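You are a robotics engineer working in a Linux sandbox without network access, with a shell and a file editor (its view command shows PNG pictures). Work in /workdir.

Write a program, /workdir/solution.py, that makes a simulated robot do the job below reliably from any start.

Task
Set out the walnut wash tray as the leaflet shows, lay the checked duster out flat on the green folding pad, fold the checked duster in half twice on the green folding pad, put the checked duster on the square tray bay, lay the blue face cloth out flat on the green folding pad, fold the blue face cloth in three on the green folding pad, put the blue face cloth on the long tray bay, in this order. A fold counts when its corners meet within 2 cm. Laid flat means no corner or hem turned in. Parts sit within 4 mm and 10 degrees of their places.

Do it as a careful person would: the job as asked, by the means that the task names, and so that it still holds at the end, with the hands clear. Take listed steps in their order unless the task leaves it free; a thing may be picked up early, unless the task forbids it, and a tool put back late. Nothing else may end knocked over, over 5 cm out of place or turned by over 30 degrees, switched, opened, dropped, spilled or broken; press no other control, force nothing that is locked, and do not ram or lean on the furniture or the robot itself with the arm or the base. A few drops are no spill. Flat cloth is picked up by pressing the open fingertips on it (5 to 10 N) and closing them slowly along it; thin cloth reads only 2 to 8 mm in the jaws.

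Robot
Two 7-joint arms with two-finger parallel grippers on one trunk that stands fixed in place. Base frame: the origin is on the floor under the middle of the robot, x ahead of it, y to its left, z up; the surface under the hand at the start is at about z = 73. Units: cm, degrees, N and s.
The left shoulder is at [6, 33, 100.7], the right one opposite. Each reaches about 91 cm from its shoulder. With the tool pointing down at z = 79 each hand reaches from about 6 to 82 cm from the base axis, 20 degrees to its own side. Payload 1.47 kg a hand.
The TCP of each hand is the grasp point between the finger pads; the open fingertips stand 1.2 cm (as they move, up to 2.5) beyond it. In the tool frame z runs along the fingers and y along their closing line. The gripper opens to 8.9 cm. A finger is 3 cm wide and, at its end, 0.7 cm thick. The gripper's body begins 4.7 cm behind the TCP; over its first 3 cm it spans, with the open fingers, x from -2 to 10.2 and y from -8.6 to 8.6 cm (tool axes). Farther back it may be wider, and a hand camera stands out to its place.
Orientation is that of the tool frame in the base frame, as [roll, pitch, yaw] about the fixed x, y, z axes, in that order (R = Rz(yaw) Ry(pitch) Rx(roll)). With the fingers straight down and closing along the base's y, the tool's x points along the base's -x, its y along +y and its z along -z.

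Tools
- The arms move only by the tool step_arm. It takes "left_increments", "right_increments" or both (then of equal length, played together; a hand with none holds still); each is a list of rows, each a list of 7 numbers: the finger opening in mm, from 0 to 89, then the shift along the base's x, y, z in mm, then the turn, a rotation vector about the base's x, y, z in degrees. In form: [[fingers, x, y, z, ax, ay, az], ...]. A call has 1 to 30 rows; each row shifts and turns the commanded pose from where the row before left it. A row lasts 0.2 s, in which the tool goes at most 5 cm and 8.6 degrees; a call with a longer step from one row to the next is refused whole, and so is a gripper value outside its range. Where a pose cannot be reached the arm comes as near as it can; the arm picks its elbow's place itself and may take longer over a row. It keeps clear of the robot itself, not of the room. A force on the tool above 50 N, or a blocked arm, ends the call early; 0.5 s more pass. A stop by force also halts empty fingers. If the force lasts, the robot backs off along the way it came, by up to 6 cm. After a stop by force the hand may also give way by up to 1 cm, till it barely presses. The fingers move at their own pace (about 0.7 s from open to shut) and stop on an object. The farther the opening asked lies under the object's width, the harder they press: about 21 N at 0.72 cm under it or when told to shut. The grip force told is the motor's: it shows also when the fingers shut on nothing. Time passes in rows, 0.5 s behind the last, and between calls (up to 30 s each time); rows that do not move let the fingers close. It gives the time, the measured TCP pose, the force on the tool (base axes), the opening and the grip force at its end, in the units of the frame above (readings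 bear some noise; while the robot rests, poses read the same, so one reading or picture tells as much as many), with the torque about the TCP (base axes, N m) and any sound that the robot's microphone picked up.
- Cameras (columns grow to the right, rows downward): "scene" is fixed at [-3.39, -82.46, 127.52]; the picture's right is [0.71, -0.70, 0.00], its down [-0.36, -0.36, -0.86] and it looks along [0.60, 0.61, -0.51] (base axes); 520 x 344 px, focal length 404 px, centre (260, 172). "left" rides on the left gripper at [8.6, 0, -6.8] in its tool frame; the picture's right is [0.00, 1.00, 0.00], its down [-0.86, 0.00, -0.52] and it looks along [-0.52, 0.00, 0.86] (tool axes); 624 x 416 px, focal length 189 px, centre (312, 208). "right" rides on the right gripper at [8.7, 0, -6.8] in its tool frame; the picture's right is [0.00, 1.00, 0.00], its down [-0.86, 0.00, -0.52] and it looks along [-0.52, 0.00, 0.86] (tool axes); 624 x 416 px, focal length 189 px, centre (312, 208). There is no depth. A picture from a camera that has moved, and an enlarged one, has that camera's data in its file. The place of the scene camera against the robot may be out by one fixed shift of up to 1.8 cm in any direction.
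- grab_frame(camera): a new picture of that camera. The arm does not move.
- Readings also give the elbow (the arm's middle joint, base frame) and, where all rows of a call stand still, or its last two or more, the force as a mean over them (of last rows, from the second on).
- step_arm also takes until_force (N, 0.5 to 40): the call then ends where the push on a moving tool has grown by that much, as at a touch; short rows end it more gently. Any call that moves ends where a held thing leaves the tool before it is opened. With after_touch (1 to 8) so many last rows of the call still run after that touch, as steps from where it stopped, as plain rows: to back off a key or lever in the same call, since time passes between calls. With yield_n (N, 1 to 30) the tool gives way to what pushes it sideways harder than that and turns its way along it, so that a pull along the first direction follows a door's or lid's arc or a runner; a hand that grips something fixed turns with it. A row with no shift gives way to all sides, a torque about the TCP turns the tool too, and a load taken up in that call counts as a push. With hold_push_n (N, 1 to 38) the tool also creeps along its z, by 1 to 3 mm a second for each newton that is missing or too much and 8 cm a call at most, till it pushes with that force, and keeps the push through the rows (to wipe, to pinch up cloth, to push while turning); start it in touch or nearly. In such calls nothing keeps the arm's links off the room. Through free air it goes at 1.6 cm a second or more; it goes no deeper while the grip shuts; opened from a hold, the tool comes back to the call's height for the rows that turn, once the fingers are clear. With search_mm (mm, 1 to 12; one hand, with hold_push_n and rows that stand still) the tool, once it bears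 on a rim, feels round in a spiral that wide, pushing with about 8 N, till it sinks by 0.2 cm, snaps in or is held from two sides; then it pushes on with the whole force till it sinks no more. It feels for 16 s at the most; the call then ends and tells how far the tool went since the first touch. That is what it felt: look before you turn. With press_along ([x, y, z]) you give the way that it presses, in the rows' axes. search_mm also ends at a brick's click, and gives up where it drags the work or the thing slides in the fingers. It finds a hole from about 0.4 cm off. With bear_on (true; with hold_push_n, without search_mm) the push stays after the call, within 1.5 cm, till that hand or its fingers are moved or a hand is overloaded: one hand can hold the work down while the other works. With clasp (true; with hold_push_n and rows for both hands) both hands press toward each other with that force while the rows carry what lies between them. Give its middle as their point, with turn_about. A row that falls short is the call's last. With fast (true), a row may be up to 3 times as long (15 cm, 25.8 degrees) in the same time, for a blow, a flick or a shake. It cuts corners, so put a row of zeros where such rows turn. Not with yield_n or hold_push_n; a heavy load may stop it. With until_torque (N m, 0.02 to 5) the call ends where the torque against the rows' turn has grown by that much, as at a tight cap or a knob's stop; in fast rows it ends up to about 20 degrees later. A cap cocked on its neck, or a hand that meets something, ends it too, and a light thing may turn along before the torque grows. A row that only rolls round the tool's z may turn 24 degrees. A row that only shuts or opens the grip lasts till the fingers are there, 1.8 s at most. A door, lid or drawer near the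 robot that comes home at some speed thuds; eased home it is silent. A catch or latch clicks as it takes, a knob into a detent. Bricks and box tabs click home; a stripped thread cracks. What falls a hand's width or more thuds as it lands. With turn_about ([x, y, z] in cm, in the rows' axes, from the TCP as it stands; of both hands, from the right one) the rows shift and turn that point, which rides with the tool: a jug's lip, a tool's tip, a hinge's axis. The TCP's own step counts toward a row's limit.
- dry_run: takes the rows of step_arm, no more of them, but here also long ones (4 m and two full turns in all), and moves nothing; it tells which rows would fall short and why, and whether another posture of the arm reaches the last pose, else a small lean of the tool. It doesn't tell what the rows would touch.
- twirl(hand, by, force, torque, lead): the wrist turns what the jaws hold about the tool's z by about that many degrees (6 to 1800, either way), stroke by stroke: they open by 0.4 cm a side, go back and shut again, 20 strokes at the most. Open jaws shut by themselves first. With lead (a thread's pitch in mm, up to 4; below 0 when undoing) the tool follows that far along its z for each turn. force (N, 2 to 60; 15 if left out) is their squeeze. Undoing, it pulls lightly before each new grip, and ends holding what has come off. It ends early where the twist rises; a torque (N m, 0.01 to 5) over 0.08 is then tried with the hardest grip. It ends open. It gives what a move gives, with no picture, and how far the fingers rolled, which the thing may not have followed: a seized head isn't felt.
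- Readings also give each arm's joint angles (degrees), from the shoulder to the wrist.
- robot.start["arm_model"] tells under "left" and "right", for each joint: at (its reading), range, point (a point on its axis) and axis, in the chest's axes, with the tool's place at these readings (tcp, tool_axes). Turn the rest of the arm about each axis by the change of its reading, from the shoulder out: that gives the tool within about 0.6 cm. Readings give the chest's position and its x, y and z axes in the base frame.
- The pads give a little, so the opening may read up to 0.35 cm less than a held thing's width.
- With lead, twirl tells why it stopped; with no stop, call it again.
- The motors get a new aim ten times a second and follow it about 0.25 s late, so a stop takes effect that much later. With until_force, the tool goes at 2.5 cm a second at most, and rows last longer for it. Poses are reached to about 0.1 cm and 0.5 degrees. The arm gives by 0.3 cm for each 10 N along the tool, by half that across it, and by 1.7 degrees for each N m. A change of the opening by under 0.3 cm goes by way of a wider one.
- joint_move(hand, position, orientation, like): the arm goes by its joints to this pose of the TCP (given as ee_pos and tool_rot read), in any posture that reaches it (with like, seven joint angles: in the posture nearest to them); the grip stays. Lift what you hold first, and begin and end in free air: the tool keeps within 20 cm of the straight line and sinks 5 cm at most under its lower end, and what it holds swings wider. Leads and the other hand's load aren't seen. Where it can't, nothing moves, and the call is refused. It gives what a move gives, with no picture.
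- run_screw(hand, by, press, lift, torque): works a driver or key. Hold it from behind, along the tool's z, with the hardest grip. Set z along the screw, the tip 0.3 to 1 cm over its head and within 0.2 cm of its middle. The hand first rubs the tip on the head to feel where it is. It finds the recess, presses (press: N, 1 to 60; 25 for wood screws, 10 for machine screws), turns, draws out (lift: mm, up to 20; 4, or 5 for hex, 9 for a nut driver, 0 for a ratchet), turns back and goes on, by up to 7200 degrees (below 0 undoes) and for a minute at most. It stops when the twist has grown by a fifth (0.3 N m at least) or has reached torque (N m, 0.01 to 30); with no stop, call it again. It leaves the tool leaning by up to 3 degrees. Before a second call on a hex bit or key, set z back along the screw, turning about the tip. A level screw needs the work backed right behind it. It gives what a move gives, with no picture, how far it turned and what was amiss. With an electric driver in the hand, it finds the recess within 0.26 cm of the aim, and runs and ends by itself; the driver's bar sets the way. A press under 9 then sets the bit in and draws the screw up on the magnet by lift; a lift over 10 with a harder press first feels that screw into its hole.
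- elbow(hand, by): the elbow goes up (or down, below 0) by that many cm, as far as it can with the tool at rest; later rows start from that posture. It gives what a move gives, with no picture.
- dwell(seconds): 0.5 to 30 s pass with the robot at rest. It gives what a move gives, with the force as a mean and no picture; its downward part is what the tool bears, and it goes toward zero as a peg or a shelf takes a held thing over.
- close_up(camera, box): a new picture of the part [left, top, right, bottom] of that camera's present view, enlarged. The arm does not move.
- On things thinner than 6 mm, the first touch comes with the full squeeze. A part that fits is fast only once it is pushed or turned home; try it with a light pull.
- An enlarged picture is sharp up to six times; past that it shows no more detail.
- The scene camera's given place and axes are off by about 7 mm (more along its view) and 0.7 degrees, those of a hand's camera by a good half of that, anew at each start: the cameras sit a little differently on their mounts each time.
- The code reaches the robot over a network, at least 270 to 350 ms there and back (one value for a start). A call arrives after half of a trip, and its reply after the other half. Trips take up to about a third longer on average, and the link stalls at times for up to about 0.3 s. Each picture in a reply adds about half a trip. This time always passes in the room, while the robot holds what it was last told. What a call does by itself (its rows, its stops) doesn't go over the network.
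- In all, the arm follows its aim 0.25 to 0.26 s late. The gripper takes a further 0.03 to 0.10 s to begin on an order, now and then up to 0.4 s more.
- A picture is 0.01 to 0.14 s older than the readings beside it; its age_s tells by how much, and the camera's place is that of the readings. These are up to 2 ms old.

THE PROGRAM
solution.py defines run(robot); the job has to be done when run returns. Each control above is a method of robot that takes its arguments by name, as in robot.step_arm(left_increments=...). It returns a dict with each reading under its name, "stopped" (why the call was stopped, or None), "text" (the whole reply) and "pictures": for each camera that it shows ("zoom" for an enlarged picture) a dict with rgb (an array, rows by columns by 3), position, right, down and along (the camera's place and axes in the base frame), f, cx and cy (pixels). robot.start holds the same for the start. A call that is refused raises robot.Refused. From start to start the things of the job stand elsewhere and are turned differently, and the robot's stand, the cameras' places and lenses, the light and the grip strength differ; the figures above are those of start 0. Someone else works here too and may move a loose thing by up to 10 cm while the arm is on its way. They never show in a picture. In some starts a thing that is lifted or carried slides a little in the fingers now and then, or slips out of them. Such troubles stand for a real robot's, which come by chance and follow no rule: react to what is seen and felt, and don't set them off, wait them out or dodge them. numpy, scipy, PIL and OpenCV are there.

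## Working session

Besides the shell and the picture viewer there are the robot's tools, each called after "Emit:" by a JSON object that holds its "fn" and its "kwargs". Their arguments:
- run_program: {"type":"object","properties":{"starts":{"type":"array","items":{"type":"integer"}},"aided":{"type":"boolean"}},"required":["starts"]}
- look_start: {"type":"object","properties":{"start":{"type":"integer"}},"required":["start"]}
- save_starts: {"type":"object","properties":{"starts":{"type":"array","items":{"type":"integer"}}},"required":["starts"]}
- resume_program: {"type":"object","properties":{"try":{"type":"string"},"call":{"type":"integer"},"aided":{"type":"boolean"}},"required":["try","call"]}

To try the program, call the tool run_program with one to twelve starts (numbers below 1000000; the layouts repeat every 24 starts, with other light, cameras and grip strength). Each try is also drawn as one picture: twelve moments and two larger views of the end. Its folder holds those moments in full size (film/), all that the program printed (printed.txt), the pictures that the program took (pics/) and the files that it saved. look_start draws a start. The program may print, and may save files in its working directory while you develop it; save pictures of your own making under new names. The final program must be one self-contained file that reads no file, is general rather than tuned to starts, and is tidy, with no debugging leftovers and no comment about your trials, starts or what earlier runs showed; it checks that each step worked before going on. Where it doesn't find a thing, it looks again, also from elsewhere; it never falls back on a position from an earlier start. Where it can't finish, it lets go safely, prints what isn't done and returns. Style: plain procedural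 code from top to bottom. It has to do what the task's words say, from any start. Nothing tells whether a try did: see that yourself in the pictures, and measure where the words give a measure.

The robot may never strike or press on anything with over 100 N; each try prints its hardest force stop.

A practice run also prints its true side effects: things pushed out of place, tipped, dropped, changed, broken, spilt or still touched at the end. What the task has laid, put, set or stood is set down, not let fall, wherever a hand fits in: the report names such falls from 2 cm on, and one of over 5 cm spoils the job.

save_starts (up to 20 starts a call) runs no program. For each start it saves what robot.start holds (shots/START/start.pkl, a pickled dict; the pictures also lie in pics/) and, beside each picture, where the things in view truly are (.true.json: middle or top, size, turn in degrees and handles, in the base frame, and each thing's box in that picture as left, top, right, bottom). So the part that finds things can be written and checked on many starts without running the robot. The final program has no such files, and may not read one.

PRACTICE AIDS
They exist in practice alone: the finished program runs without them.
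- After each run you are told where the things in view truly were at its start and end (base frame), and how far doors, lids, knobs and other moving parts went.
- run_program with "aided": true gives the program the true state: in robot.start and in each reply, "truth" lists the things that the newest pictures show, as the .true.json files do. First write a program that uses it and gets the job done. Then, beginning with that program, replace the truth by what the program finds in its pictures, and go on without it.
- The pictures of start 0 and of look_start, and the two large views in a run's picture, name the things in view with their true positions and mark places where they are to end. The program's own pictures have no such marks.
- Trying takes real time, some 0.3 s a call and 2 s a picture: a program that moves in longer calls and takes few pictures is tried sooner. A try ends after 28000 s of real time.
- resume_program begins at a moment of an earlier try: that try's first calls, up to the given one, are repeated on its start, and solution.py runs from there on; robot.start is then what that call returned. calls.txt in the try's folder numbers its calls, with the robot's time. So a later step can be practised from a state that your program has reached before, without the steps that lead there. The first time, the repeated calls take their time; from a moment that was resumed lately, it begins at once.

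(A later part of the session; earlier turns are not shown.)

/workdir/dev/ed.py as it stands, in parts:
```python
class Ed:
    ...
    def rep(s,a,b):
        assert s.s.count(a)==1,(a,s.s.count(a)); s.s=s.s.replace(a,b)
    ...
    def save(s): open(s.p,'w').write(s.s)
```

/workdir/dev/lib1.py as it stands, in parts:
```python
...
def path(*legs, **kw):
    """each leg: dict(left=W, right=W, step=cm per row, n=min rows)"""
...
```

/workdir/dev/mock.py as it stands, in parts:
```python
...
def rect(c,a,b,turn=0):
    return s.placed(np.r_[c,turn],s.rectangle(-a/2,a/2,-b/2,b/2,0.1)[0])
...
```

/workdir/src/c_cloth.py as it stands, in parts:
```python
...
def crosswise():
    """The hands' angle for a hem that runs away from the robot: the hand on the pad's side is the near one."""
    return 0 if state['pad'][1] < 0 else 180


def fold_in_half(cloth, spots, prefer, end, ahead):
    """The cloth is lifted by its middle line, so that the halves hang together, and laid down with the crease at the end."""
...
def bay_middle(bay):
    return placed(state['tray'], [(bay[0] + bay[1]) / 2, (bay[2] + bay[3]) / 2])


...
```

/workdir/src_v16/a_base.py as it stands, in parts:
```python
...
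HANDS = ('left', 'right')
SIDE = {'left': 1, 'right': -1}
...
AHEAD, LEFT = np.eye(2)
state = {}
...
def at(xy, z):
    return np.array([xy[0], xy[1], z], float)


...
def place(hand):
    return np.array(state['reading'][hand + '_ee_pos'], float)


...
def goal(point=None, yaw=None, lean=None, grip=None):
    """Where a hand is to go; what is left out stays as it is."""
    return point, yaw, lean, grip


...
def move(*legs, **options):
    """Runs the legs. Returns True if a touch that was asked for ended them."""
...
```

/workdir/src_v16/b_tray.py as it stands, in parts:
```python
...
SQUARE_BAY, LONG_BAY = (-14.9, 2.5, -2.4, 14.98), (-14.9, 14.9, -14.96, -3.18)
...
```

```bash
cd /workdir && sed -n 520,660p src/c_cloth.py; cat src/x_exp4.py; cat dev/mock.py; cat dev/seq.sh; cat dev/ed.py; cat dev/mm.py
```

```text
def lift_by_line(spots, hang, prefer):
    """Both hands pinch the cloth at the spots and lift it. Returns their middle, span and angle.
    Where the spots are close, the near hand pinches first and leans out of the other's way."""
    middle, span, angle = stand_abreast(spots, prefer)
    if span > 15:
        pinch(lambda height: abreast(middle, height, span, angle), 40)
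    else:
        near = 'right' if direction(angle)[0] > 0 else 'left'
        aside = SIDE[near] * direction(angle) * splay_for(span)
        pinch(lambda height: {near: abreast(middle, height, span, angle, aside)[near]}, 40)
        move({near: abreast(middle, 0.5, span, angle, -aside)[near]})
        pinch(lambda height: {OTHER[near]: abreast(middle, height, span, angle, -aside)[OTHER[near]]}, 40)
        move(abreast(middle, 1.5, span, angle))
    move({**abreast(middle, hang, span, angle), 'step': 2})
    view()  # DEV
    if not holds_cloth(*HANDS):
        raise Trouble('the fold was not caught')
    return middle, span, angle


def lay_crease(pose, end, ahead):
    """Tips the held crease forward onto the cloth's level and slides the fingers off it. pose(place, height, lean) gives the goals."""
    move({**pose(end, 1.05, -40 * ahead), 'step': 1})
    view()  # DEV
    move({**with_grip(shifted(0), 22), 'rows': 4, 'ease': True}, {**shifted(at(3 * ahead, 3)), 'step': 1.5}, pose(end + 3 * ahead, 12))


def crosswise():
    """The hands' angle for a hem that runs away from the robot: the hand on the pad's side is the near one."""
    return 0 if state['pad'][1] < 0 else 180


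def fold_in_half(cloth, spots, prefer, end, ahead):
    """The cloth is lifted by its middle line, so that the halves hang together, and laid down with the crease at the end."""
    hang = CLOTH_SIZE[cloth] / 2 - 2
    span = lift_by_line(spots, hang + 2, prefer)[1]

    def pose(point, height, lean=(0, 0)):
        return abreast(point, height, span, prefer, lean)

    move(*draw_down(pose, end, ahead, hang, 2))
    lay_crease(pose, end, ahead)


def fold_once(cloth, line):
    end = np.array([max(state['pad'][0] - 4, 42), state['pad'][1]])
    fold_in_half(cloth, drawn_in(fold_line(line, AHEAD, 0.5), 1.8), 90, end, -AHEAD)


def fold_twice(cloth, line):
    near, far = sorted(fold_line(line, LEFT, 0.5), key=lambda end: end[0])
    spots = np.array([near + state.get('inset', 2.6) * unit(far - near), far - 1.8 * unit(far - near)])
    end = np.array([bay_middle(SQUARE_BAY)[0] + 0.4, state['pad'][1] - 2])
    fold_in_half(cloth, spots, crosswise(), end, -LEFT)


def fold_in_three(cloth, line):
    """The cloth is lifted a third of the way along and that crease is laid on the far hem: three layers in one move."""
    ahead, third = LEFT if state['pad'][1] < 0 else -LEFT, CLOTH_SIZE[cloth] / 3
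    middle, span, angle = lift_by_line(drawn_in(fold_line(line, ahead, 1 / 3), 1.8), third, crosswise())
    far = fold_line(line, ahead, 1).mean(0)
    ahead = unit(far - middle)
    end = far - state.get('short', 3.0) * ahead

    def pose(point, height, lean=(0, 0)):
        return abreast(point, height, span, angle, lean)

    move({**pose(middle + (third - 1) * ahead, third - 1), 'step': 2}, {**pose(end - ahead, 3, -15 * ahead), 'step': 2})
    lay_crease(pose, end, ahead)


def bay_middle(bay):
    return placed(state['tray'], [(bay[0] + bay[1]) / 2, (bay[2] + bay[3]) / 2])


def draw_into_square_bay(cloth, line):
    """The right hand lifts the duster's last crease and draws it over the tray's rim, the other edge trailing."""
    ends, normal = hem_facing(quadrangle(line), -LEFT)
    first, _, angle = stand_abreast(ends - BITE * normal, 180)
    ahead, turn = direction(state['tray'][2] - 90), 180 + state['tray'][2]
    last = bay_middle(SQUARE_BAY) + ahead * (CLOTH_SIZE[cloth] / 4 - BITE + 0.5)
    pinch(lambda height: abreast(first, height, 0, angle), 45, {'right': normal})
    move({**abreast(first, 5.5, 0, angle), 'step': 1.5}, {**abreast(last - 22 * ahead, 5.5, 0, turn), 'step': 1.5})
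    view()  # DEV
    if not holds_cloth('right'):
        raise Trouble('the %s was not caught' % cloth)
    move({**abreast(last - 8 * ahead, 5.5, 0, turn), 'step': 1.5})  # DEV
    view()  # DEV
    move({**abreast(last - 2 * ahead, 5.5, 0, turn), 'step': 1.5}, {**abreast(last, 1.0, 0, turn), 'step': 1})
    view()  # DEV
    let_go(['right'], ahead, 30)


def facing(middle, height, span, angle, lean):
    """Goals for the hands facing each other, the right hand at that angle from the left one; they lean apart."""
    way = direction(angle)
    return {h: tips(h, middle - SIDE[h] * span / 2 * way, height, nearest_turn(angle + 90, 135, 180), SIDE[h] * lean * way) for h in HANDS}


def sling_into_bay(cloth, line, way, bay):
    """The hands take the folded cloth by two opposite edges, the right hand the one that faces that way, and carry it sagging between them."""
    edges = {h: hem_facing(quadrangle(line), -SIDE[h] * way) for h in HANDS}
    spots = [ends.mean(0) - state['bite'] * normal for ends, normal in edges.values()]
    middle, span, angle = np.mean(spots, 0), norm(spots[1] - spots[0]), heading(spots[1] - spots[0])
    lean = 15
    pinch(lambda height: facing(middle, height, span, angle, state['tilt']), state['opening'], {h: state['pin'] * normal for h, (_, normal) in edges.items()})
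    span -= (1 - state['pin']) * state['opening'] / 10
    slack = 0.9 * span
    for short in np.arange(0, 12, 0.3):
        swing = max(short - 1, 0)
        end = bay_middle(bay) + [-min(short, 1), min(short, 1) + swing / 2]
        turn = heading(way) + state['tray'][2] - math.degrees(swing / span)
        point, yaw, tilt, _ = facing(end, 1.2, span, turn, lean)['left']
        if in_reach('left', point, np.r_[yaw, tilt]):
            break
    log('short of the bay', short, tilt)  # DEV
    move({**facing(middle, 0.25 * span, slack, angle, lean), 'step': 1.2}, {**facing(middle, 16, slack, angle, lean), 'step': 2.5})
    view()  # DEV
    if not holds_cloth(*HANDS):
        raise Trouble('the %s was not caught' % cloth)
    move(*[{**facing(middle + part * (end - middle), 16, slack, angle + part * (turn - angle), lean), 'step': 2.5} for part in (0.3, 0.6, 0.8, 1)])
    view()  # DEV
    move({**facing(end, 0.3 * span + 1, slack, turn, lean), 'step': 2}, {**facing(end, 1.2, span, turn, lean), 'step': 1})
    view()  # DEV
    move({**with_grip(facing(end, 1.5, span + 2.4, turn, lean), 30), 'rows': 5, 'ease': True}, {**facing(end, 4.5, span + 4, turn, lean), 'step': 2})
    move({'right': goal(place('right') + [-4, -10, 16])})
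    move({'left': goal(place('left') + [0, 12, 8])}, {'left': park('left')})


LAY={0: [44.28, 13.46, 100.36, 39.15, -24.67, 106.24], 1: [42.33, 18.68, 101.1, 35.23, -60.4, 101.43], 2: [43.9, 34.62, 105.88, 40.7, -53.02, 106.68], 3: [36.87, 13.17, 107.6, 33.26, -62.38, 98.76], 4: [43.78, 15.01, 105.75, 40.8, -21.86, 107.69], 5: [47.48, 15.26, 97.05, 35.02, -60.63, 101.34], 6: [43.8, 14.95, 99.72, 45.74, -28.57, 103.9], 7: [41.11, 21.31, 105.96, 46.68, -64.76, 99.88], 8: [47.51, 27.54, 101.84, 46.99, -64.39, 105.39], 9: [49.18, 11.56, 97.78, 33.22, -62.4, 101.9], 10: [39.55, 24.02, 104.21, 54.38, -8.93, 99.73], 11: [39.86, 23.5, 103.84, 44.79, -11.66, 104.46], 12: [56.92, 31.8, 99.68, 61.31, -19.17, 97.56], 13: [49.37, 20.31, 97.17, 35.26, -60.37, 105.53], 14: [41.62, 20.23, 104.04, 44.39, -67.52, 103.49], 15: [44.69, 38.35, 101.82, 50.25, -59.56, 100.51], 16: [49.24, 33.67, 97.41, 45.59, -8.03, 102.76], 17: [42.21, 19.03, 101.82, 47.09, -28.04, 102.4], 18: [48.66, 21.99, 97.19, 47.34, -63.94, 100.98], 19: [47.95, 32.76, 102.8, 38.91, -55.88, 104.99], 20: [45.0, 10.72, 98.35, 43.37, -28.65, 102.9], 21: [42.51, 18.3, 106.47, 35.38, -60.23, 101.67], 22: [38.8, 25.25, 105.68, 59.81, -21.16, 97.55], 23: [47.71, 23.99, 97.42, 49.21, -22.22, 98.74]}
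def layout():
    v=np.array(state['robot'].start['left_ee_pos']+state['robot'].start['right_ee_pos']); return min(LAY,key=lambda k:np.linalg.norm(v-LAY[k]))
def peek(hands=('left',)):
    for h in hands: close_up(h, place(h)+2*axes(h)[:,2], 4.5)


def view(half=15):
    """test only: the scene camera's view of the low hands"""
    pic=state['robot'].start['pictures']['scene']; pic={k:np.array(v,float) for k,v in pic.items() if k in('position','right','down','along','f','cx','cy')}
    low=[place(h) for h in HANDS if state['grip'][h]<5] or [place('right')]
    p=np.mean(low,0); p[2]=(p[2]+73)/2; c=project(pic,p); r=half*pic['f']/((p-pic['position'])@pic['along']); sz=np.array([1.5*r,r]); c=np.clip(c,sz,[520,344]-sz)
    keep(state['robot'].close_up(camera='scene',box=[int(v) for v in np.r_[c-sz,c+sz]]))

def attempt(f,*a):
    log('X'+f.__name__)
    try: f(*a)
    except Trouble as t: log('TROUBLE',t); put_down_anyhow()
def run(robot):
    begin(robot)
    n=layout(); cloth=DUSTER if n in DUSTERS else FACE_CLOTH; size=CLOTH_SIZE[cloth]; k=(DUSTERS if n in DUSTERS else BLUES).index(n)
    try:
        get_ready(); find_tray(); tell('ready'); state['limit']=250
        line=lay_flat(cloth,find_cloth(cloth,(2,26))); a=state['ahead']
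        if area(line)>0.82*size**2:
            if k%2==0:
                attempt(iron,line,a); line=find_cloth(cloth)
                if not fits(line,size,size,0.9): attempt(lay_by_flange,cloth,line,a,a); line=find_cloth(cloth)
            else:
                attempt(lay_by_flange,cloth,line,a,-a if k==1 else a); line=find_cloth(cloth)
                if state['reading']['clock']<290 and cloth==FACE_CLOTH:
                    state['turned']=-1; attempt(lay_again,cloth,line,*hem_facing(quadrangle(line),-AHEAD)); line=find_cloth(cloth)
                    attempt(smooth,line,AHEAD,1.9,7); line=find_cloth(cloth)
            log('FOLD')
            if cloth==DUSTER:
                fold_once(cloth,line); line=find_cloth(cloth); state['inset']=(2.6,2.0,3.2)[k%3]
                fold_twice(cloth,line); line=find_cloth(cloth)
                draw_into_square_bay(cloth,line)
                look_at(cloth,bay_middle(SQUARE_BAY),74.2,13)
            else:
                fold_in_three(cloth,line); line=find_cloth(cloth)
                state.update([dict(bite=3.0,tilt=0,opening=40,pin=0),dict(bite=1.4,tilt=0,opening=50,pin=0),dict(bite=3.4,tilt=5,opening=45,pin=1)][k%3])
                sling_into_bay(cloth,line,AHEAD,LONG_BAY)
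                look_at(cloth,bay_middle(LONG_BAY),74.2,17)
    except Exception as e:
        import traceback; log(traceback.format_exc()[-500:])
    tell('end'); pickle.dump(state['replies'],open('log.pkl','wb'))
DUSTERS=[0,4,10,6,12,16]; BLUES=[3,7,11,1,5,15]
import sys,pickle,numpy as np,os,traceback
sys.path.insert(0,'/workdir'); os.chdir('/tmp')
import solution as s
from scipy.spatial.transform import Rotation as R
s.log=lambda *a:print("   ",*a) if "short of" in str(a[0]) and a[1] else 0; s.tell=lambda *a:0; s.peek=s.view=lambda *a:0
class Robot:
    class Refused(Exception): pass
    def __init__(r):
        r.start=pickle.load(open('/workdir/shots/0/start.pkl','rb')); r.r={k:v for k,v in r.start.items() if k not in('pictures','truth')}; r.notes={}; r.t=0
    def note(r,k,v,worst=max):
        key=(r.tag,k); r.notes[key]=worst(r.notes.get(key,v),v)
    def step_arm(r,left_increments=None,right_increments=None,**o):
        rows={'left':left_increments,'right':right_increments}; n=len(left_increments or right_increments); assert 0<n<=30
        r.r=dict(r.r)
        for i in range(n):
            F={}
            for h in s.HANDS:
                if rows[h]:
                    w=np.array(rows[h][i]); assert np.isfinite(w).all() and np.linalg.norm(w[1:4])<=50 and np.linalg.norm(w[4:])<=8.6
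                    r.r[h+'_ee_pos']=(np.array(r.r[h+'_ee_pos'])+w[1:4]/10).tolist()
                    r.r[h+'_tool_rot']=(R.from_rotvec(w[4:],degrees=True)*R.from_euler('xyz',r.r[h+'_tool_rot'],degrees=True)).as_euler('xyz',degrees=True).tolist()
                    r.r[h+'_width']=max(w[0]/10,0.2)
                M=R.from_euler('xyz',r.r[h+'_tool_rot'],degrees=True).as_matrix(); p=np.array(r.r[h+'_ee_pos']); F[h]=p,M
                f=M[:,2]; lean=s.unit(f[:2])*np.degrees(np.arccos(min(1,-f[2]))); T=R.from_rotvec([-lean[1],lean[0],0],degrees=True).as_matrix()@M@s.FINGERS_DOWN
                att=np.r_[s.nearest_turn(s.heading(T[:,0]),s.state['attitude'][h][0],360),lean]
                st=s.stretch(h,p,att)
                if st>63.2: r.note(h[0]+'far',round(st,1))
                if st<18.3: r.note(h[0]+'near',round(st,1),min)
                d=abs(s.nearest_turn(att[0]-s.bearing(h,p)-180,0,360))
                if d>170: r.note(h[0]+'wrist',round(d))
                if r.pts is not None:
                    c=s.clearance(p,att,r.r[h+'_width'],r.pts)
                    if c<1.0: r.note(h[0]+'clear',round(c,1),min)
                low=min((p+M@[x,y,z])[2] for x,y,z in ((11,2.5,-6.6),(11,-2.5,-6.6),(-6,2,-8.3),(-6,-2,-8.3),(0,6.5,-3.7),(0,-6.5,-3.7)))
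                if low<74.7: r.note(h[0]+'low',round(low,1),min)
                if np.linalg.norm(lean)>48 and p[2]<80: r.note(h[0]+'lean',round(np.linalg.norm(lean)))
                F[h]=p,M,att
            pl,Ml,_=F['left']; G=np.array([pl+Ml@[x,y,z] for x,y,z in [(x,y,z) for x in(-6,0,11) for y in(-2,2) for z in(-8.3,-12)]+[(x,y,z) for x in(-3.3,3.3) for y in(-5.3,0,5.3) for z in (-4.7,-12,-20)]])
            c=s.clearance(F['right'][0],F['right'][2],r.r['right_width'],G)
            if c<2.5: r.note('hands',(round(float(c),1),F['left'][0].round().tolist(),F['left'][2].round().tolist(),F['right'][0].round().tolist(),F['right'][2].round().tolist()),min)
        r.t+=0.2*n+0.9
        return dict(r.r,text='ok',stopped=None,pictures={})
def rect(c,a,b,turn=0):
    return s.placed(np.r_[c,turn],s.rectangle(-a/2,a/2,-b/2,b/2,0.1)[0])
for P in ((50.5,-11.5),(45.5,-6.5),(40.5,-6.5),(50.5,-1.5),(40.5,8.5),(45.5,3.5),(50.5,8.5)):
    r=Robot(); r.tag='start'; r.pts=None; s.begin(r); P=np.array(P); S=s.state
    S.update(pad=np.r_[P,0],tray=np.r_[P+[0,-36],0],heaps=[],leaflet=np.array([P+[31,-25],P+[31,20]]),flip={'left':0,'right':0})
    S['parts']={k:np.r_[P+[0,-36]+v.place,90] for k,v in s.PARTS.items()}
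    s.move({h:s.park(h) for h in s.HANDS}); r.notes={}; r.pts=s.obstacles('tray'); W=s.work_place(); D,B=s.DUSTER,s.FACE_CLOTH
    s.close_up=lambda *a:None; s.picture=lambda h:None
    def low(h,c,d):
        top=s.place(s.OTHER[h]); s.move({h:s.goal(top+[0,8*s.SIDE[h],-33],s.OUTWARD[h],s.inward(h,70),0)}); return 36
    s.take_lowest_point=low
    def do(tag,f,*a):
        o=s.outline; s.outline=lambda *a:None; s.look_at(D,P); s.outline=o
        r.tag=tag; t=r.t
        try: f(*a)
        except Exception: print(tag,traceback.format_exc()[-400:])
        r.tag='look'; s.move({h:s.goal(s.at(s.place(h),max(s.place(h)[2],84))) for h in s.HANDS})
    e=np.array([max(P[0]-12,33),P[1]]); tri=np.array([e+[0,-18],e+[18,0],e+[0,18]])
    s.outline=lambda *a: np.vstack([np.linspace(p,q,int(10*s.norm(q-p)),endpoint=False) for p,q in zip(tri,np.roll(tri,-1,0))])
    do('heap',s.lay_from_heap,D,rect(P+[-8,26],14,15,20))
    for k in range(4):
        L=rect(W,27,27,8); do('relay%d'%k,s.lay_again,D,L,*s.hems(s.quadrangle(L))[k])
    print(P,s.best_hem(D,L,s.AHEAD)[1].round(1),s.fits(L,27,27,1))
    for k in(1,-1): do('flange',s.lay_by_flange,B,rect(W,25,26,3),s.AHEAD,k*s.AHEAD)
    do('iron',s.iron,rect(W,25,26,3),s.AHEAD)
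    do('F1',s.fold_once,D,rect(W,28,28,3))
    do('F2',s.fold_twice,D,rect([max(P[0]-4,42)+5,P[1]],14,28))
    do('sled',s.draw_into_square_bay,D,rect(P+[-6,3],14,14))
    do('Z',s.fold_in_three,B,rect(W,26,26,3)); S.update(bite=3.0,tilt=0,opening=40,pin=0)
    do('slingL',s.sling_into_bay,B,rect(W+[0,8.7*(1 if P[1]<0 else -1)],26,9),s.AHEAD,s.LONG_BAY)
    do('anyhow',s.put_down_anyhow)
    T={}
    for (t,k),v in r.notes.items(): T.setdefault(t,[]).append(f'{k}={v}')
    for t,v in T.items(): print('  ',t,*v)
#!/bin/bash
for d in /workdir/runs/$1_start*; do echo "${d##*start}: $(grep -E "LOOK|MISS|RELAY|HEAP|FOLD|TROUBLE|SMOOTH|taut|Error|Trouble:" $d/log.txt | awk '{if($3=="LOOK") printf "%s(%s) ",$2,$5; else if ($3=="TROUBLE") printf "T<%s %s %s %s> ",$5,$6,$7,$8; else if ($3=="[taut]") printf "t "; else if ($1 ~ /^[0-9]/) printf "%s%s ",substr($3,1,1),($3=="SMOOTH"?$4:""); else printf "!!%s",$0}' | cut -c1-600)"; done
class Ed:
    def __init__(s,p): s.p='/workdir/src/'+p; s.s=open(s.p).read()
    def rep(s,a,b):
        assert s.s.count(a)==1,(a,s.s.count(a)); s.s=s.s.replace(a,b)
    def fn(s,name,new):
        """replace a whole top-level function"""
        i=s.s.index('def '+name+'('); j=s.s.find('\n\n\n',i); j=len(s.s.rstrip('\n')) if j<0 else j
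        if new: s.s=s.s[:i]+new.strip('\n')+s.s[j:]
        else: s.s=s.s[:i]+s.s[j+3:]
    def save(s): open(s.p,'w').write(s.s)
#!/usr/bin/env python3
"""mm.py cols scale run:idx,idx,a-b ...   (indices count the pngs of a run; negative from the end)"""
import sys,glob,os
sys.path.insert(0,'/workdir/dev')
from mont import mont
out='/workdir/dev/m.png'
if os.path.exists(out): os.remove(out)
fs=[]
for a in sys.argv[3:]:
    if a.endswith('.png'):
        if os.path.exists(a): fs.append(a)
        continue
    run,ix=a.split(':'); r,s=run.split('/')
    F=sorted(glob.glob(f'/workdir/runs/{int(r):03d}_start{s}/pics/*.png'),key=lambda f:(int(os.path.basename(f).split('_')[0]),f))
    for i in ix.split(','):
        if '~' in i: a,b=i.split('~'); fs+=F[int(a):int(b) if b else None]
        elif -len(F)<=int(i)<len(F): fs.append(F[int(i)])
mont(fs,out,int(sys.argv[1]),float(sys.argv[2]))
```

```bash
cd /workdir && cat src/b_tray.py
```

```text
# ---------------------------------------------------------------- the tray and its parts

# rim: height of the outline that is seen from above; hold: height of the fingertips when it is set in;
# place: in the tray's frame, as the leaflet shows it; floor: the level it stands on there.
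Part = namedtuple('Part', 'length width height rim hold place floor red blue')
DISH, SOAP = 'white soap dish', 'lilac guest soap'
PARTS = {
    DISH: Part(9.0, 5.6, 2.4, 2.2, 1.4, (11.97, 10.36), 73.6, (-0.04, 0.1), (-0.125, 0.02)),
    SOAP: Part(7.0, 4.0, 2.4, 1.9, 1.35, (11.97, 10.36), 74.8, (0.06, 0.24), (0.07, 0.3)),
    'teal tooth mug': Part(5.5, 5.5, 8.5, 8.5, 4.6, (12.04, 0.48), 73.6, (-4, -0.3), (-0.06, 0.2)),
    'pink lotion bottle': Part(3.0, 3.0, 7.2, 5.3, 2.6, (5.77, 0.05), 73.6, (0.14, 1.0), (-0.11, 0.1)),
    'orange shower gel bottle': Part(3.0, 3.0, 7.2, 5.3, 2.6, (5.77, 6.23), 73.6, (0.3, 0.9), (-4, -0.7)),
    'green shampoo bottle': Part(3.0, 3.0, 7.2, 5.3, 2.6, (5.77, 12.39), 73.6, (-1.2, -0.25), (-1.4, -0.33)),
}
TRAY_TOP = 74.8
TRAY_HALF = 15.8
RECESS_DEPTH = 1.2
SQUARE_BAY, LONG_BAY = (-14.9, 2.5, -2.4, 14.98), (-14.9, 14.9, -14.96, -3.18)
RECESSES = (SQUARE_BAY, LONG_BAY, (9.12, 14.92, 5.78, 14.98), (9.12, 14.92, -2.38, 3.38),
            (4.22, 7.42, 10.84, 14.04), (4.22, 7.42, 4.68, 7.88), (4.22, 7.42, -1.5, 1.7))
LOOK_Z = 96.0
PECKS = [(0, 0), (0, 0)] + [((0.08 + k / 70) * math.cos(2.4 * k), (0.08 + k / 70) * math.sin(2.4 * k)) for k in range(12)]


def placed(pose, points):
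    """Points given in the frame of a pose (x, y, turn), in the base frame."""
    ahead = direction(pose[2])
    return pose[:2] + np.asarray(points, float) @ np.array([ahead, left_of(ahead)])


def rectangle(near, far, right, left, spacing):
    """Points along the sides of a rectangle, and their outward normals."""
    ends, points, normals = np.array([[near, right], [far, right], [far, left], [near, left]]), [], []
    for first, last in zip(ends, np.roll(ends, -1, 0)):
        count = math.ceil(norm(last - first) / spacing)
        points += [first + (last - first) * (i + 0.5) / count for i in range(count)]
        normals += [-left_of(unit(last - first))] * count
    return np.array(points), np.array(normals)


def use(hand):
    """Sends the other hand out of the way."""
    other = OTHER[hand]
    if norm(place(other) - park(other)[0]) > 5:
        move({other: goal(at(place(other), max(place(other)[2], 92)))}, {other: park(other)})


def look_down(hand, point, z=LOOK_Z, yaw=180):
    use(hand)
    move({hand: goal(at(place(hand), max(place(hand)[2], 87)))}, {hand: viewpoint(at(point, z), 0, yaw, 15)})
    return close_up(hand, at(point, TABLE_Z), 0.58 * (z - TABLE_Z))


def walnut(red, blue):
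    return (red > 0.2) & (red < 0.7) & (blue < -0.24) & (blue > -0.8)


def fit_tray(pic, tray):
    """The tray's pose from the steps down into its recesses, starting from a pose that is nearly right."""
    points, normals = (np.concatenate(both) for both in zip(*(rectangle(*box, 0.5) for box in RECESSES)))
    red, blue, green = hues(pic, 0.5)
    for reach in (0.7, 0.35, 0.3):
        steps = np.arange(-reach, reach, 0.02)
        lines = placed(tray, points[:, None] + normals[:, None] * steps[:, None])
        lines = np.dstack([lines, np.full(lines.shape[:2], TRAY_TOP)])
        rise = gaussian_filter1d(sample(pic, green, lines), 2, axis=1, order=1)
        seen = walnut(sample(pic, red, lines), sample(pic, blue, lines)).mean(1) > 0.8
        seen &= np.nan_to_num(rise.max(1)) > 0.7
        if seen.sum() < 60:
            return None
        edges = lines[seen, rise[seen].argmax(1), :2]
        result = least_squares(lambda pose: ((edges - placed(pose, points[seen]))
                                             * (placed(pose, normals[seen]) - pose[:2])).sum(1) / 0.03, tray, loss='cauchy')
        tray = result.x
    log('tray', tray, int(seen.sum()), float(np.median(abs(result.fun))))  # DEV
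    return tray if np.median(abs(result.fun)) < 2 else None


def find_tray():
    for shift in ((0, -36), (0, -48), (-8, -28), (10, -36)):
        pic = look_down('right', state['pad'][:2] + shift, 110)
        for patch in patches(walnut(*hues(pic, 1.5)[:2]), 3000):
            middle, size, turn = cv2.minAreaRect(on_plane(pic, border(patch), TRAY_TOP).astype(np.float32))
            tray = fit_tray(pic, np.array([*middle, nearest_turn(turn, 0, 90)]))
            if tray is not None and max(abs(np.array(size) - 2 * TRAY_HALF)) < 3:
                tray = fit_tray(look_down('right', placed(tray, (9, 7))), tray)
            if tray is not None:
                state['tray'] = tray
                return
    raise Trouble('the tray was not found')


def white(red, blue, green):
    return (red > -0.04) & (red < 0.1) & (blue > -0.125) & (blue < 0.08) & (green > 110)


def find_leaflet():
    """Notes the two ends of the line on which the leaflet stands."""
    pad = state['pad'][:2]
    for shift in ((18, -4), (10, -4), (18, -16)):
        look_down('right', pad + shift, 112)
        pic = picture('right')
        beyond = on_plane(pic, all_pixels(pic), TABLE_Z)[..., 0] > pad[0] + 22
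        for patch in patches(white(*hues(pic)) & beyond, 1500)[:1]:
            line = on_plane(pic, border(patch), TABLE_Z)
            strips = np.round(line[:, 1])
            foot = np.array([[line[strips == y, 0].min(), y] for y in np.unique(strips)])
            foot = foot[abs(foot[:, 0] - np.percentile(foot[:, 0], 30)) < 2]
            slope = least_squares(lambda k: foot[:, 0] - k[0] * foot[:, 1] - k[1], [0, np.median(foot[:, 0])], loss='cauchy', f_scale=0.2)
            ends = foot[abs(slope.fun) < 0.5, 1][[0, -1]] + [-0.5, 0.5]
            log('leaflet', np.c_[np.polyval(slope.x, ends), ends] - pad)  # DEV
            if ends[1] - ends[0] > 30:
                state['leaflet'] = np.c_[np.polyval(slope.x, ends), ends]
                return
    raise Trouble('the leaflet was not found')


def level_under(name, point):
    """The level on which the part would stand there."""
    if max(abs(point - state['tray'][:2])) < TRAY_HALF:
        return PARTS[name].floor
    return PAD_Z if max(abs(point - state['pad'][:2])) < PAD_HALF else TABLE_Z


def on_leaflet(point):
    right, left = state['leaflet']
    return cross(point - right, unit(left - right)) > 0 and right[1] + 4 < point[1] < left[1]


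def part_mask(colours, name):
    part, (red, blue, green) = PARTS[name], colours
    mask = (red > part.red[0]) & (red < part.red[1]) & (blue > part.blue[0]) & (blue < part.blue[1])
    return cv2.medianBlur((mask & (green > (125 if name == DISH else 20))).astype(np.uint8), 3)


def spot(pic, colours, name, tolerance):
    """The pose (x, y, turn) of the standing part in the picture, and its outline's size; or None."""
    part, mask, nadir, best = PARTS[name], part_mask(colours, name), pic['position'][:2], None
    size, bottle = np.array([part.length, part.width]), 'bottle' in name
    for patch in patches(cv2.morphologyEx(mask, cv2.MORPH_CLOSE, np.ones((5, 5), np.uint8)), 40)[:12]:
        pixels = border(patch)
        if (pixels < 2).any() or (pixels > np.array(mask.shape[::-1]) - 2).any():
            continue
        level = level_under(name, on_plane(pic, pixels.mean(0), PAD_Z + part.rim))
        line = on_plane(pic, pixels, level + part.rim)
        _, sides, turn = cv2.minAreaRect(line.astype(np.float32))
        turn = heading(line.mean(0) - nadir) if part.length == part.width else turn + 90 * (sides[1] > sides[0])
        frame, depth = np.array([direction(turn), left_of(direction(turn))]), pic['position'][2] - level
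        low, high = ((line - nadir) @ frame.T).min(0), ((line - nadir) @ frame.T).max(0)
        if bottle:    # the cap hides the far side of the shoulder
            high[0] += 1.2 * np.clip((low[0] + high[0]) / 2 / (depth - part.rim) - 0.08, 0, 1)
        middle = np.where(low > 0, high - size / 2, np.where(high < 0, low + size / 2, (low + high) / 2))
        flank = np.maximum(abs(middle) - size / 2, 0) * part.rim / depth
        misfit = (np.maximum(size - (high - low), high - low - size - flank) / size).max()
        pose = np.r_[nadir + middle @ frame, turn]
        cap = np.array([at(pose[:2] + 0.4 * direction(angle), level + part.height) for angle in range(0, 360, 45)])
        if bottle:
            whole = white(*(sample(pic, image, cap) for image in colours)).mean() > 0.45
        else:
            whole = patch.sum() > 0.6 * cv2.contourArea(cv2.convexHull(pixels.astype(np.float32)))
        if misfit < tolerance and whole and not on_leaflet(pose[:2]) and (best is None or misfit < best[0]):
            best = misfit, pose, high - low
    return best and best[1:]


def spot_lying(pic, name):
    """The middle of a bottle's body that lies on its side, and the direction of its cap; or None."""
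    colours = hues(pic)
    mask = part_mask(colours, name) > 0
    points = on_plane(pic, all_pixels(pic), PAD_Z + 1.5)
    for patch in patches(mask, 25)[:12]:
        body = points[mask & (np.linalg.norm(points - points[patch].mean(0), axis=2) < 6)]
        middle, sides, turn = cv2.minAreaRect(body.astype(np.float32))
        way = direction(turn + 90 * (sides[1] > sides[0]))
        if not (4.6 < max(sides) < 6.8 and 2.2 < min(sides) < 3.8) or on_leaflet(np.array(middle)):
            continue
        ends = [[at(middle + sign * way * (max(sides) / 2 + beyond), PAD_Z + 2) for beyond in np.arange(0.3, 1.2, 0.1)]
                for sign in (1, -1)]
        first, second = white(*(sample(pic, image, ends) for image in colours)).mean(1)
        log('lying?', np.array(middle), np.array(sides), way, float(first), float(second), 'true', truth(name))  # DEV
        if abs(first - second) > 0.3:
            return np.array(middle), way * np.sign(first - second)
    return None


def survey(hand, point, z=LOOK_Z):
    """Looks down from over the point and notes where things stand. Returns the picture and the parts in it."""
    pic, seen = look_down(hand, point, z), []
    colours = hues(pic)
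    for name in state['loose']:
        found = spot(pic, colours, name, 0.3)
        if found:
            state['parts'][name] = found[0]
            seen.append(name)
    return pic, seen


def nearer_hand(point):
    return 'right' if on_pad(point) or point[1] < 0 else 'left'


def measure(name):
    """Measures the standing part from straight above where it was last seen. Returns a picture and its pose, or None."""
    for _ in range(3):
        point = state['parts'][name][:2]
        hand = nearer_hand(point)
        pic, seen = survey(hand, point)
        if name in seen and norm(state['parts'][name][:2] - point) > 1.2:
            continue
        near = close_up(hand, at(point, PAD_Z + PARTS[name].rim), PARTS[name].length / 2 + 3)
        found = spot(near, hues(near, 1.2), name, 0.14)
        if found:
            state['parts'][name] = found[0]
            log('part', name.split()[0], found[0], found[1], 'true', truth(name))  # DEV
            return pic, found[0]
        break
    return None


def find_part(name):
    """If the part is not where it was, it is looked for all over the table. A bottle that has fallen over is stood up."""
    pad = state['pad'][:2]
    found = name in state['parts'] and measure(name)
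    for shift in ((0, -10), (21, -23), (21, 13), (4, -36), (16, -46), (10, 32), (-8, 8)):
        if found:
            break
        pic, seen = survey(nearer_hand(pad + shift), pad + shift, 108)
        found = name in seen and measure(name)
        lying = not found and 'bottle' in name and spot_lying(pic, name)
        lying = lying and spot_lying(look_down(nearer_hand(lying[0]), lying[0]), name)
        if lying:
            stand_up(name, *lying)
            found = measure(name)
    if not found:
        raise Trouble('the %s was not found' % name)
    return found


def obstacles(*left_out):
    """Points on the leaflet, the tray's edge, the heaps of cloth and the parts."""
    points = [at(foot + [0.48 * rise, 0], TABLE_Z + rise) for rise in range(0, 28, 2) for foot in np.linspace(*state['leaflet'], 24)]
    if 'tray' not in left_out:
        points += [at(p, TRAY_TOP) for p in placed(state['tray'], rectangle(*[-TRAY_HALF, TRAY_HALF] * 2, 1)[0])]
    for name, pose in state['parts'].items():
        part = PARTS[name]
        ring = [part.width / 2 * direction(angle) for angle in range(0, 360, 20)] if part.length == part.width \
            else rectangle(-part.length / 2, part.length / 2, -part.width / 2, part.width / 2, 0.7)[0]
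        if name not in left_out:
            points += [at(p, level_under(name, pose[:2]) + z) for p in placed(pose, ring) for z in np.arange(part.height, 0, -1.5)]
    return np.vstack([points, *state['heaps']])


def finger_reach(opening):
    """How far the fingertips stand beyond the TCP at this opening (cm)."""
    return TIP - 1.3 * (opening / 8.9) ** 3.5


def clearance(point, attitude, opening, points):
    """The least distance of the points from fingers, knuckles, body and camera."""
    local = (points - point) @ tool_axes(attitude)
    local[:, 1] = abs(local[:, 1])
    half, tip = opening / 2, finger_reach(opening)
    boxes = np.array([[-1.5, 0, tip - 1.1, 1.5, half + 0.75, tip], [-1.5, 0, tip - 5, 1.5, half + 1.7, tip - 1.1],
                      [-1.5, 0, -9, 1.5, half + 3.4, tip - 5], [-0.8, 0, -9, 0.8, 5.3 + 0.8 * half, tip - 6.2],
                      [-3.3, 0, -20, 3.3, 5.3, -4.7], [6.8, 0, -11, 11, 2.5, -6.6], [-6, 0, -12.5, 0, 2, -8.3]])
    outside = np.maximum(boxes[:, None, :3] - local, local - boxes[:, None, 3:])
    return (np.linalg.norm(outside.clip(0), axis=2) + outside.max(2).clip(max=0)).min()


def plan_fetch(name, pose):
    """The room, hand, TCP, attitude, width and opening of the grip with most room and least lean."""
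    part, level, options = PARTS[name], level_under(name, pose[:2]), []
    points = obstacles(name, *(['tray', DISH] if level > PAD_Z else []))
    points = points[np.linalg.norm(points[:, :2] - pose[:2], axis=1) < 22]
    if part.length == part.width:
        grips, rolls = [(yaw, part.width) for yaw in range(-30, 390, 15)], [0]
    else:
        sides = (part.width, part.length)
        grips = [(pose[2] % 180 + 90 * k, sides[k % 2]) for k in range(-3, 5) if sides[k % 2] < 8]
        rolls = range(-12, 13, 4)
    for hand, (yaw, width), pitch, roll in itertools.product(HANDS, grips, range(-40, 41, 5), rolls):
        attitude = np.r_[yaw, pitch * direction(yaw) + roll * left_of(direction(yaw))]
        frame, opening = tool_axes(attitude), min(width + 1.8, 8.7)
        low = max(part.hold - 1.2, 0.35) if level <= PAD_Z else part.hold
        point = at(pose, level + low + 1.5 * abs(frame[2, 0]) + (opening / 2 + 0.3) * abs(frame[2, 1]) - finger_reach(width) * frame[2, 2])
        point[:2] -= 1.2 * frame[:2, 2]
        if in_range(hand, point, yaw) and in_reach(hand, point + 3 * UP, attitude) and in_reach(hand, point, attitude):
            cost = 0.015 * abs(pitch) + 0.06 * abs(roll) + 0.001 * abs(yaw - 180) + 0.3 * (width > 6) + 0.15 * (hand != nearer_hand(pose[:2]))
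            options.append((cost, hand, point, attitude, width, opening))
    best = None
    for cost, hand, point, attitude, width, opening in sorted(options, key=lambda option: option[0]):
        if best and cost > best[0]:
            break
        room = min(clearance(point - back * tool_axes(attitude)[:, 2], attitude, opening, points) for back in (0, 3, 6))
        if not best or cost + 2 * max(1.2 - room, 0) < best[0]:
            best = cost + 2 * max(1.2 - room, 0), room, hand, point, attitude, width, opening
    if not best:
        raise Trouble('the %s is out of reach' % name)
    log('fetch', name.split()[0], *best[2:], 'room', float(best[1]))  # DEV
    return best[1:]


def take(hand, name, point, attitude, width, opening):
    """Goes down along the fingers, feeling for anything in the way, and shuts them on the part."""
    fingers = tool_axes(attitude)[:, 2]
    above = point + fingers * (87 - point[2]) / fingers[2]
    use(hand)
    move({hand: goal(at(place(hand), max(place(hand)[2], 87)))}, {hand: goal(above, attitude[0], attitude[1:], 10 * opening)})
    if move({hand: goal(point), 'step': 0.5}, until_force=6):
        raise Trouble('something is in the way of the fingers')
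    move({hand: goal(point, grip=10 * width - 3), 'rows': 3, 'ease': True}, {hand: goal(grip=0), 'rows': 2})
    log('took', jaws(hand), place(hand) - point)  # DEV
    if abs(jaws(hand) - width + 0.1) > 0.5:
        raise Trouble('the %s is not in the jaws' % name)
    pose, closing = state['parts'][name], unit(at(axes(hand)[:, 1], 0))
    offset = place(hand) - at(pose, level_under(name, pose[:2]))
    state['held'] = hand, name, offset - ((place(hand) - point) @ closing) * closing, attitude


def carry(end, level, turn):
    """Carries the held part, feeling for anything in its way, to over the end, and turns it.
    Returns the TCP's offset from the part's foot."""
    hand, name, offset, attitude = state['held']
    part, start, points = PARTS[name], (place(hand) - offset)[:2], obstacles(name, 'tray')
    turned = np.r_[attitude[0] + turn, placed(np.r_[0, 0, turn], attitude[1:])]
    after = at(placed(np.r_[0, 0, turn], offset[:2]), offset[2])
    radius = part.width / 2 if part.length == part.width else math.hypot(part.length, part.width) / 2

    def is_free(via, z):
        for share in np.linspace(0.1, 1, 8):
            for foot, lag, pose in ((start + (via - start) * share, offset, attitude),
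                                    (via + (end - via) * share, offset + (after - offset) * share, attitude + (turned - attitude) * share)):
                if (clearance(at(foot, z) + lag, pose, jaws(hand), points) < 0.7
                        or (np.linalg.norm(points[points[:, 2] > z - 1.2, :2] - foot, axis=1) < radius + 1).any()):
                    return False
        return True

    vias = [start + 8 * direction(heading(end - start) + angle) for angle in (0, 30, -30, 60, -60, 90, -90)]
    via, z = next(((via, z) for z in (max(76.4, level + 1.6), 77.8, 80, 82.2) for via in vias if is_free(via, z)), (start, 84))
    log('carry', z, via - start)  # DEV
    width = jaws(hand)
    move({hand: goal(at(start, z) + offset), 'step': 1.5})
    for share in (0, 0.34, 0.67, 1):
        lag, pose = offset + (after - offset) * share, attitude + (turned - attitude) * share
        touched = move({hand: goal(at(via + (end - via) * share, z) + lag, pose[0], pose[1:]), 'step': 1}, until_force=4)
        state['held'] = hand, name, lag, pose
        if touched or jaws(hand) < width - 0.4:
            raise Trouble('the %s has slid down in the jaws, or met something' % name)
    return after


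def release():
    """Opens the jaws a little and draws them off the part."""
    hand = state.pop('held')[0]
    fingers = axes(hand)[:, 2]
    move({hand: goal(grip=min(10 * jaws(hand) + 13, 89)), 'rows': 3},
         {hand: goal(place(hand) - 3 * fingers), 'step': 1.5}, {hand: goal(at(place(hand) - 5 * fingers, 88))})


def free_place(name, ahead=2):
    points, liked = obstacles(name)[:, :2], state['pad'][:2] + [ahead, -3]
    spots = [liked + [x, y] for x in range(-9, 10, 3) for y in range(-6, 10, 3)]
    return min(spots, key=lambda p: norm(p - liked) - 10 * min(np.linalg.norm(points - p, axis=1).min(), 10))


def set_down():
    """Lowers the held part until it stands, and lets go."""
    hand, name, offset, _ = state['held']
    foot = (place(hand) - offset)[:2]
    move({hand: goal(at(foot, PAD_Z - 1.3) + offset), 'step': 0.3}, until_force=3)
    log('stood', place(hand) - at(foot, PAD_Z) - offset, jaws(hand))  # DEV
    state['parts'][name] = np.r_[foot, state['parts'][name][2]]
    release()


def stand_up(name, middle, way):
    """Takes a lying bottle with the fingers slanting towards its foot, and turns it upright over the pad."""
    state['parts'][name] = np.r_[middle, 0]
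    level, points, grips = level_under(name, middle), obstacles(name, 'tray'), []
    for hand in HANDS:
        attitude = np.r_[nearest_turn(heading(way) + 180, bearing(hand, middle) + 180, 360), -25 * way]
        point = at(middle + 0.5 * way, level + 1.0) - TIP * tool_axes(attitude)[:, 2]
        if in_range(hand, point, attitude[0]):
            grips.append((in_reach(hand, point, attitude), hand == nearer_hand(middle), hand, point, attitude))
    hand, point, attitude = max(grips)[2:]
    if clearance(point, attitude, 4.8, points) < 0:
        raise Trouble('the %s lies where the fingers have no room' % name)
    take(hand, name, point, attitude, 3.0, 4.8)
    end = free_place(name, 8)
    attitude = np.r_[180, 65 * AHEAD]
    offset = at(0.5 * AHEAD, 3.2) - TIP * tool_axes(attitude)[:, 2]
    move({hand: goal(at(point, 85 if level > PAD_Z else 80)), 'step': 2}, {hand: goal(at(end, place(hand)[2] + 6)), 'step': 2},
         {hand: goal(at(end, PAD_Z + 5) + offset, 180, (0, 0))}, {hand: goal(lean=attitude[1:])})
    state['held'] = hand, name, offset, attitude
    set_down()


def label_heading(name, middle):
    """The direction in which the label of a bottle on the pad faces, from views all round it."""
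    part, angles = PARTS[name], np.arange(0, 360, 2)
    outward = np.array([direction(angle) for angle in angles])
    skin = np.array([[at(middle + 1.5 * way, PAD_Z + z) for z in np.arange(1.7, 3.5, 0.2)] for way in outward])
    facing, paper = [], []
    for yaw in (300, 180, 60):
        move({'right': goal(at(middle - 9 * direction(yaw), 84), yaw, (0, 0), 89)})
        pic = close_up('right', at(middle, PAD_Z + 3), 4)
        red, blue, _ = hues(pic)
        facing.append(outward @ unit(pic['position'][:2] - middle))
        paper.append((np.hypot(sample(pic, red, skin) - 0.05, sample(pic, blue, skin) + 0.08) < 0.17).mean(1))
    paper = np.array(paper)[np.argmax(facing, 0), np.arange(len(angles))]
    log('paper', ''.join(str(int(9 * p)) for p in paper[::2]))  # DEV
    window = np.abs(nearest_turn(angles[:, None] - angles, 0, 360)) < 70
    near = window[np.argmax(window @ paper)] & (paper > 0.5)
    if near.sum() < 20:
        raise Trouble('the label of the %s is not seen' % name)
    return heading(outward[near].sum(0))


def peck(point, rim):
    """Lifts the held part off what it rests on, and lowers it at the point. Returns the height at which it stops."""
    move({'right': goal(at(aim('right'), max(place('right')[2], rim + 0.3)))}, {'right': goal(at(point, rim + 0.45))})
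    move({'right': goal(at(point, rim - 0.5)), 'step': 0.12}, {'right': goal(at(point, rim - 1.5)), 'step': 0.2}, until_force=3)
    return place('right')[2]


def lower_into(name, seat):
    """The held part first feels the recess's rim, since it may have slid in the jaws.
    Then it is lowered into the recess; while it lands on the rim, it is tried a little aside."""
    move({'right': goal(seat + 0.8 * UP - at(AHEAD, 0)), 'step': 0.25}, until_force=3)
    rim = max(place('right')[2], seat[2] + RECESS_DEPTH - 0.1)
    log('rim', place('right') - seat)  # DEV
    for shift in PECKS:
        rim = max(rim, peck(seat[:2] + shift, rim))
        log('peck', place('right') - seat)  # DEV
        if place('right')[2] < rim - 0.5:
            break
    else:
        move({'right': goal(), 'rows': 3}, hold_push_n=8, search_mm=5)
        log('search', place('right') - seat)  # DEV
    if place('right')[2] > rim - 0.5:
        raise Trouble('the %s did not go in' % name)
    if place('right')[2] > rim - RECESS_DEPTH + 0.25:
        move({'right': goal(at(aim('right'), rim - RECESS_DEPTH)), 'step': 0.15}, until_force=8)
        log('home', place('right') - seat)  # DEV


def set_in(name, pose):
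    """Takes the part from the pad with upright fingers, and sets it into its place in the tray."""
    part, tray = PARTS[name], state['tray']
    end = placed(tray, part.place)
    if name == SOAP:
        end = state['parts'][DISH][:2]
    if part.length > part.width:
        grips = [(nearest_turn(pose[2], yaw, 180), tray[2] + put) for yaw in (90, 270) for put in (90, 270)]
    else:
        turn = tray[2] + 180 - label_heading(name, pose[:2]) if 'bottle' in name else 0
        grips = [(nearest_turn(put - turn, 215, 360), put) for put in range(30, 340, 10)]
        log('label', float(tray[2] + 180 - turn))  # DEV
    points, lift = obstacles(name, 'tray', DISH), part.hold + finger_reach(part.width)

    def cost(grip):
        room = min(clearance(at(pose, PAD_Z + lift), [grip[0], 0, 0], part.width + 1.8, points),
                   clearance(at(end, part.floor + lift), [grip[1], 0, 0], part.width + 1.3, points))
        return abs(grip[1] - grip[0]) + abs(grip[1] - 180) - 400 * min(room, 1.2)

    yaw, put = min((grip for grip in grips if in_range('right', pose, grip[0]) and in_range('right', end, grip[1])), key=cost)
    take('right', name, at(pose, PAD_Z + lift), np.array([yaw, 0, 0]), part.width, part.width + 1.8)
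    seat = at(end, part.floor) + carry(end - AHEAD, part.floor + RECESS_DEPTH, put - yaw)
    lower_into(name, seat)
    state['parts'][name] = np.r_[end, tray[2] + 90]
    release()


def sits(name, pic, pose):
    """Whether the part is down in its place."""
    part, tray = PARTS[name], fit_tray(pic, state['tray'])
    if tray is None or norm(placed(tray, part.place) - placed(state['tray'], part.place)) > 0.15:
        find_tray()
        tray = state['tray']
    state['tray'] = tray
    turn = abs(nearest_turn(pose[2] - tray[2] - 90, 0, 180)) * (part.length > part.width)
    log('sits?', pose[:2] - placed(tray, part.place), float(turn))  # DEV
    return norm(pose[:2] - placed(tray, part.place)) < 0.3 and turn < 6


def free_the_hands():
    """After a mishap: sets what is still held down on the pad, and lifts the hands clear."""
    try:
        if 'held' in state and jaws(state['held'][0]) > 1:
            hand, name, offset, _ = state['held']
            if not on_pad(place(hand) - offset):
                z = place(hand)[2] + 4
                move({hand: goal(at(place(hand), z)), 'step': 1.5}, {hand: goal(at(free_place(name) + offset[:2], z)), 'step': 2})
            set_down()
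    except Trouble:
        pass
    if 'held' in state:
        hand, name, offset, _ = state.pop('held')
        state['parts'][name] = np.r_[(place(hand) - offset)[:2], 0]
    for hand in HANDS:
        if place(hand)[2] < 86:
            move({hand: goal(grip=min(10 * jaws(hand) + 13, 89)), 'rows': 3}, {hand: goal(at(place(hand), 88)), 'step': 2})


def on_pad(point):
    return max(abs(point[:2] - state['pad'][:2])) < PAD_HALF - 4


def fetch(name, pose):
    """Brings the part to the pad; or first its neighbour, if that leaves the fingers no room."""
    room, hand, *grip = plan_fetch(name, pose)
    gaps = {other: norm(state['parts'][other][:2] - pose[:2]) for other in state['loose']
            if other != name and other in state['parts'] and not on_pad(state['parts'][other])}
    if room < 0.3 and gaps and min(gaps.values()) < 10:
        name = min(gaps, key=gaps.get)
        room, hand, *grip = plan_fetch(name, find_part(name)[1])
    take(hand, name, *grip)
    carry(free_place(name), PAD_Z, 0)
    set_down()


def set_out_part(name):
    """The part is fetched to the pad, where it can be measured and taken exactly, and from there goes into the tray."""
    for _ in range(10):
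        try:
            pic, pose = find_part(name)
            if level_under(name, pose[:2]) > PAD_Z and sits(name, pic, pose):
                state['loose'].remove(name)
                return
            if on_pad(pose):
                set_in(name, pose)
            else:
                fetch(name, pose)
        except Trouble as trouble:
            log('TROUBLE', trouble)  # DEV
            free_the_hands()
    raise Trouble('the %s is not in its place' % name)


def set_out_tray():
    state.update(parts={}, heaps=[], loose=list(PARTS))
    find_tray()
    find_leaflet()
    pad = state['pad'][:2]
    survey('right', pad + [21, -23], 108)
    survey('left', pad + [21, 13], 108)
    pic = picture('left')
    for cloth in CLOTH_SIZE:
        mask = cloth_mask(pic, cloth)
        if mask is not None:
            state['heaps'].append([at(p, 75) for p in on_plane(pic, all_pixels(pic)[::4, ::4][mask[::4, ::4]], 75)])
    log('survey', [(k.split()[0], (v[:2] - truth(k)[:2]).round(1).tolist()) for k, v in state['parts'].items()])  # DEV
    for name in PARTS:
        set_out_part(name)
```

```bash
cd /workdir && python3 - <<'E'
import sys; sys.path.insert(0,'dev')
from ed import Ed
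e=Ed('c_cloth.py')
e.rep("""    end = np.array([max(state['pad'][0] - 4, 42), state['pad'][1]])
    fold_in_half""","""    end = np.array([42, np.clip(0, state['pad'][1] - 1.5, state['pad'][1] + 1.5)])
    fold_in_half""")
e.rep("""    end = np.array([bay_middle(SQUARE_BAY)[0] + 0.4, state['pad'][1] - 2])
    fold_in_half(cloth, spots, crosswise(), end, -LEFT)""","""    end = np.array([bay_middle(SQUARE_BAY)[0] + 0.4, np.clip(4, state['pad'][1] - 2, state['pad'][1] + 3.5)])
    fold_in_half(cloth, spots, 180, end, -LEFT)
    move({h: goal(place(h) + at(SIDE[h] * (place('left') - place('right'))[:2] / 2, 4), lean=(0, 0)) for h in HANDS})""")
e.save()
s=open('dev/mock.py').read()
s=s.replace("rect([max(P[0]-4,42)+5,P[1]],14,28)","rect([47,np.clip(0,P[1]-1.5,P[1]+1.5)],14,28)")
open('dev/mock.py','w').write(s)
E
cat src/a_base.py src/b_tray.py src/c_cloth.py src/x_exp4.py > solution.py; python3 dev/mock.py
```

```text
[ 50.5 -11.5] [1.  0.1] True
    short of the bay 11.7 [11.76895929 -9.30008588]
   slingL lfar=73.8 llow=74.5 llean=54
[45.5 -6.5] [1.  0.1] True
    short of the bay 3.0 [  7.90117994 -57.43319037]
   slingL llean=58
[40.5 -6.5] [1.  0.1] True
    short of the bay 1.2 [ 14.32384572 -54.18327642]
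   slingL llean=56
[50.5 -1.5] [1.  0.1] True
    short of the bay 0.3 [ 15. -56.]
   F2 hands=(1.1, [39.0, 18.0, 92.0], [0.0, 16.0, -0.0], [50.0, 18.0, 92.0], [180.0, -2.0, 0.0])
   slingL llean=58
[40.5  8.5] [1.  0.1] True
   F2 hands=(2.4, [29.0, 22.0, 92.0], [0.0, 12.0, 2.0], [40.0, 22.0, 92.0], [180.0, -12.0, 0.0])
[45.5  3.5] [1.  0.1] True
   F2 hands=(2.3, [34.0, 20.0, 92.0], [0.0, 16.0, -0.0], [45.0, 20.0, 92.0], [180.0, -8.0, 0.0])
[50.5  8.5] [1.  0.1] True
   F2 hands=(-0.0, [39.0, 22.0, 90.0], [0.0, 16.0, -0.0], [49.0, 22.0, 90.0], [180.0, 4.0, 0.0])
   look hands=(2.1, [40.0, -5.0, 96.0], [3.0, 0.0, -0.0], [49.0, -16.0, 97.0], [129.0, -0.0, -0.0])
```

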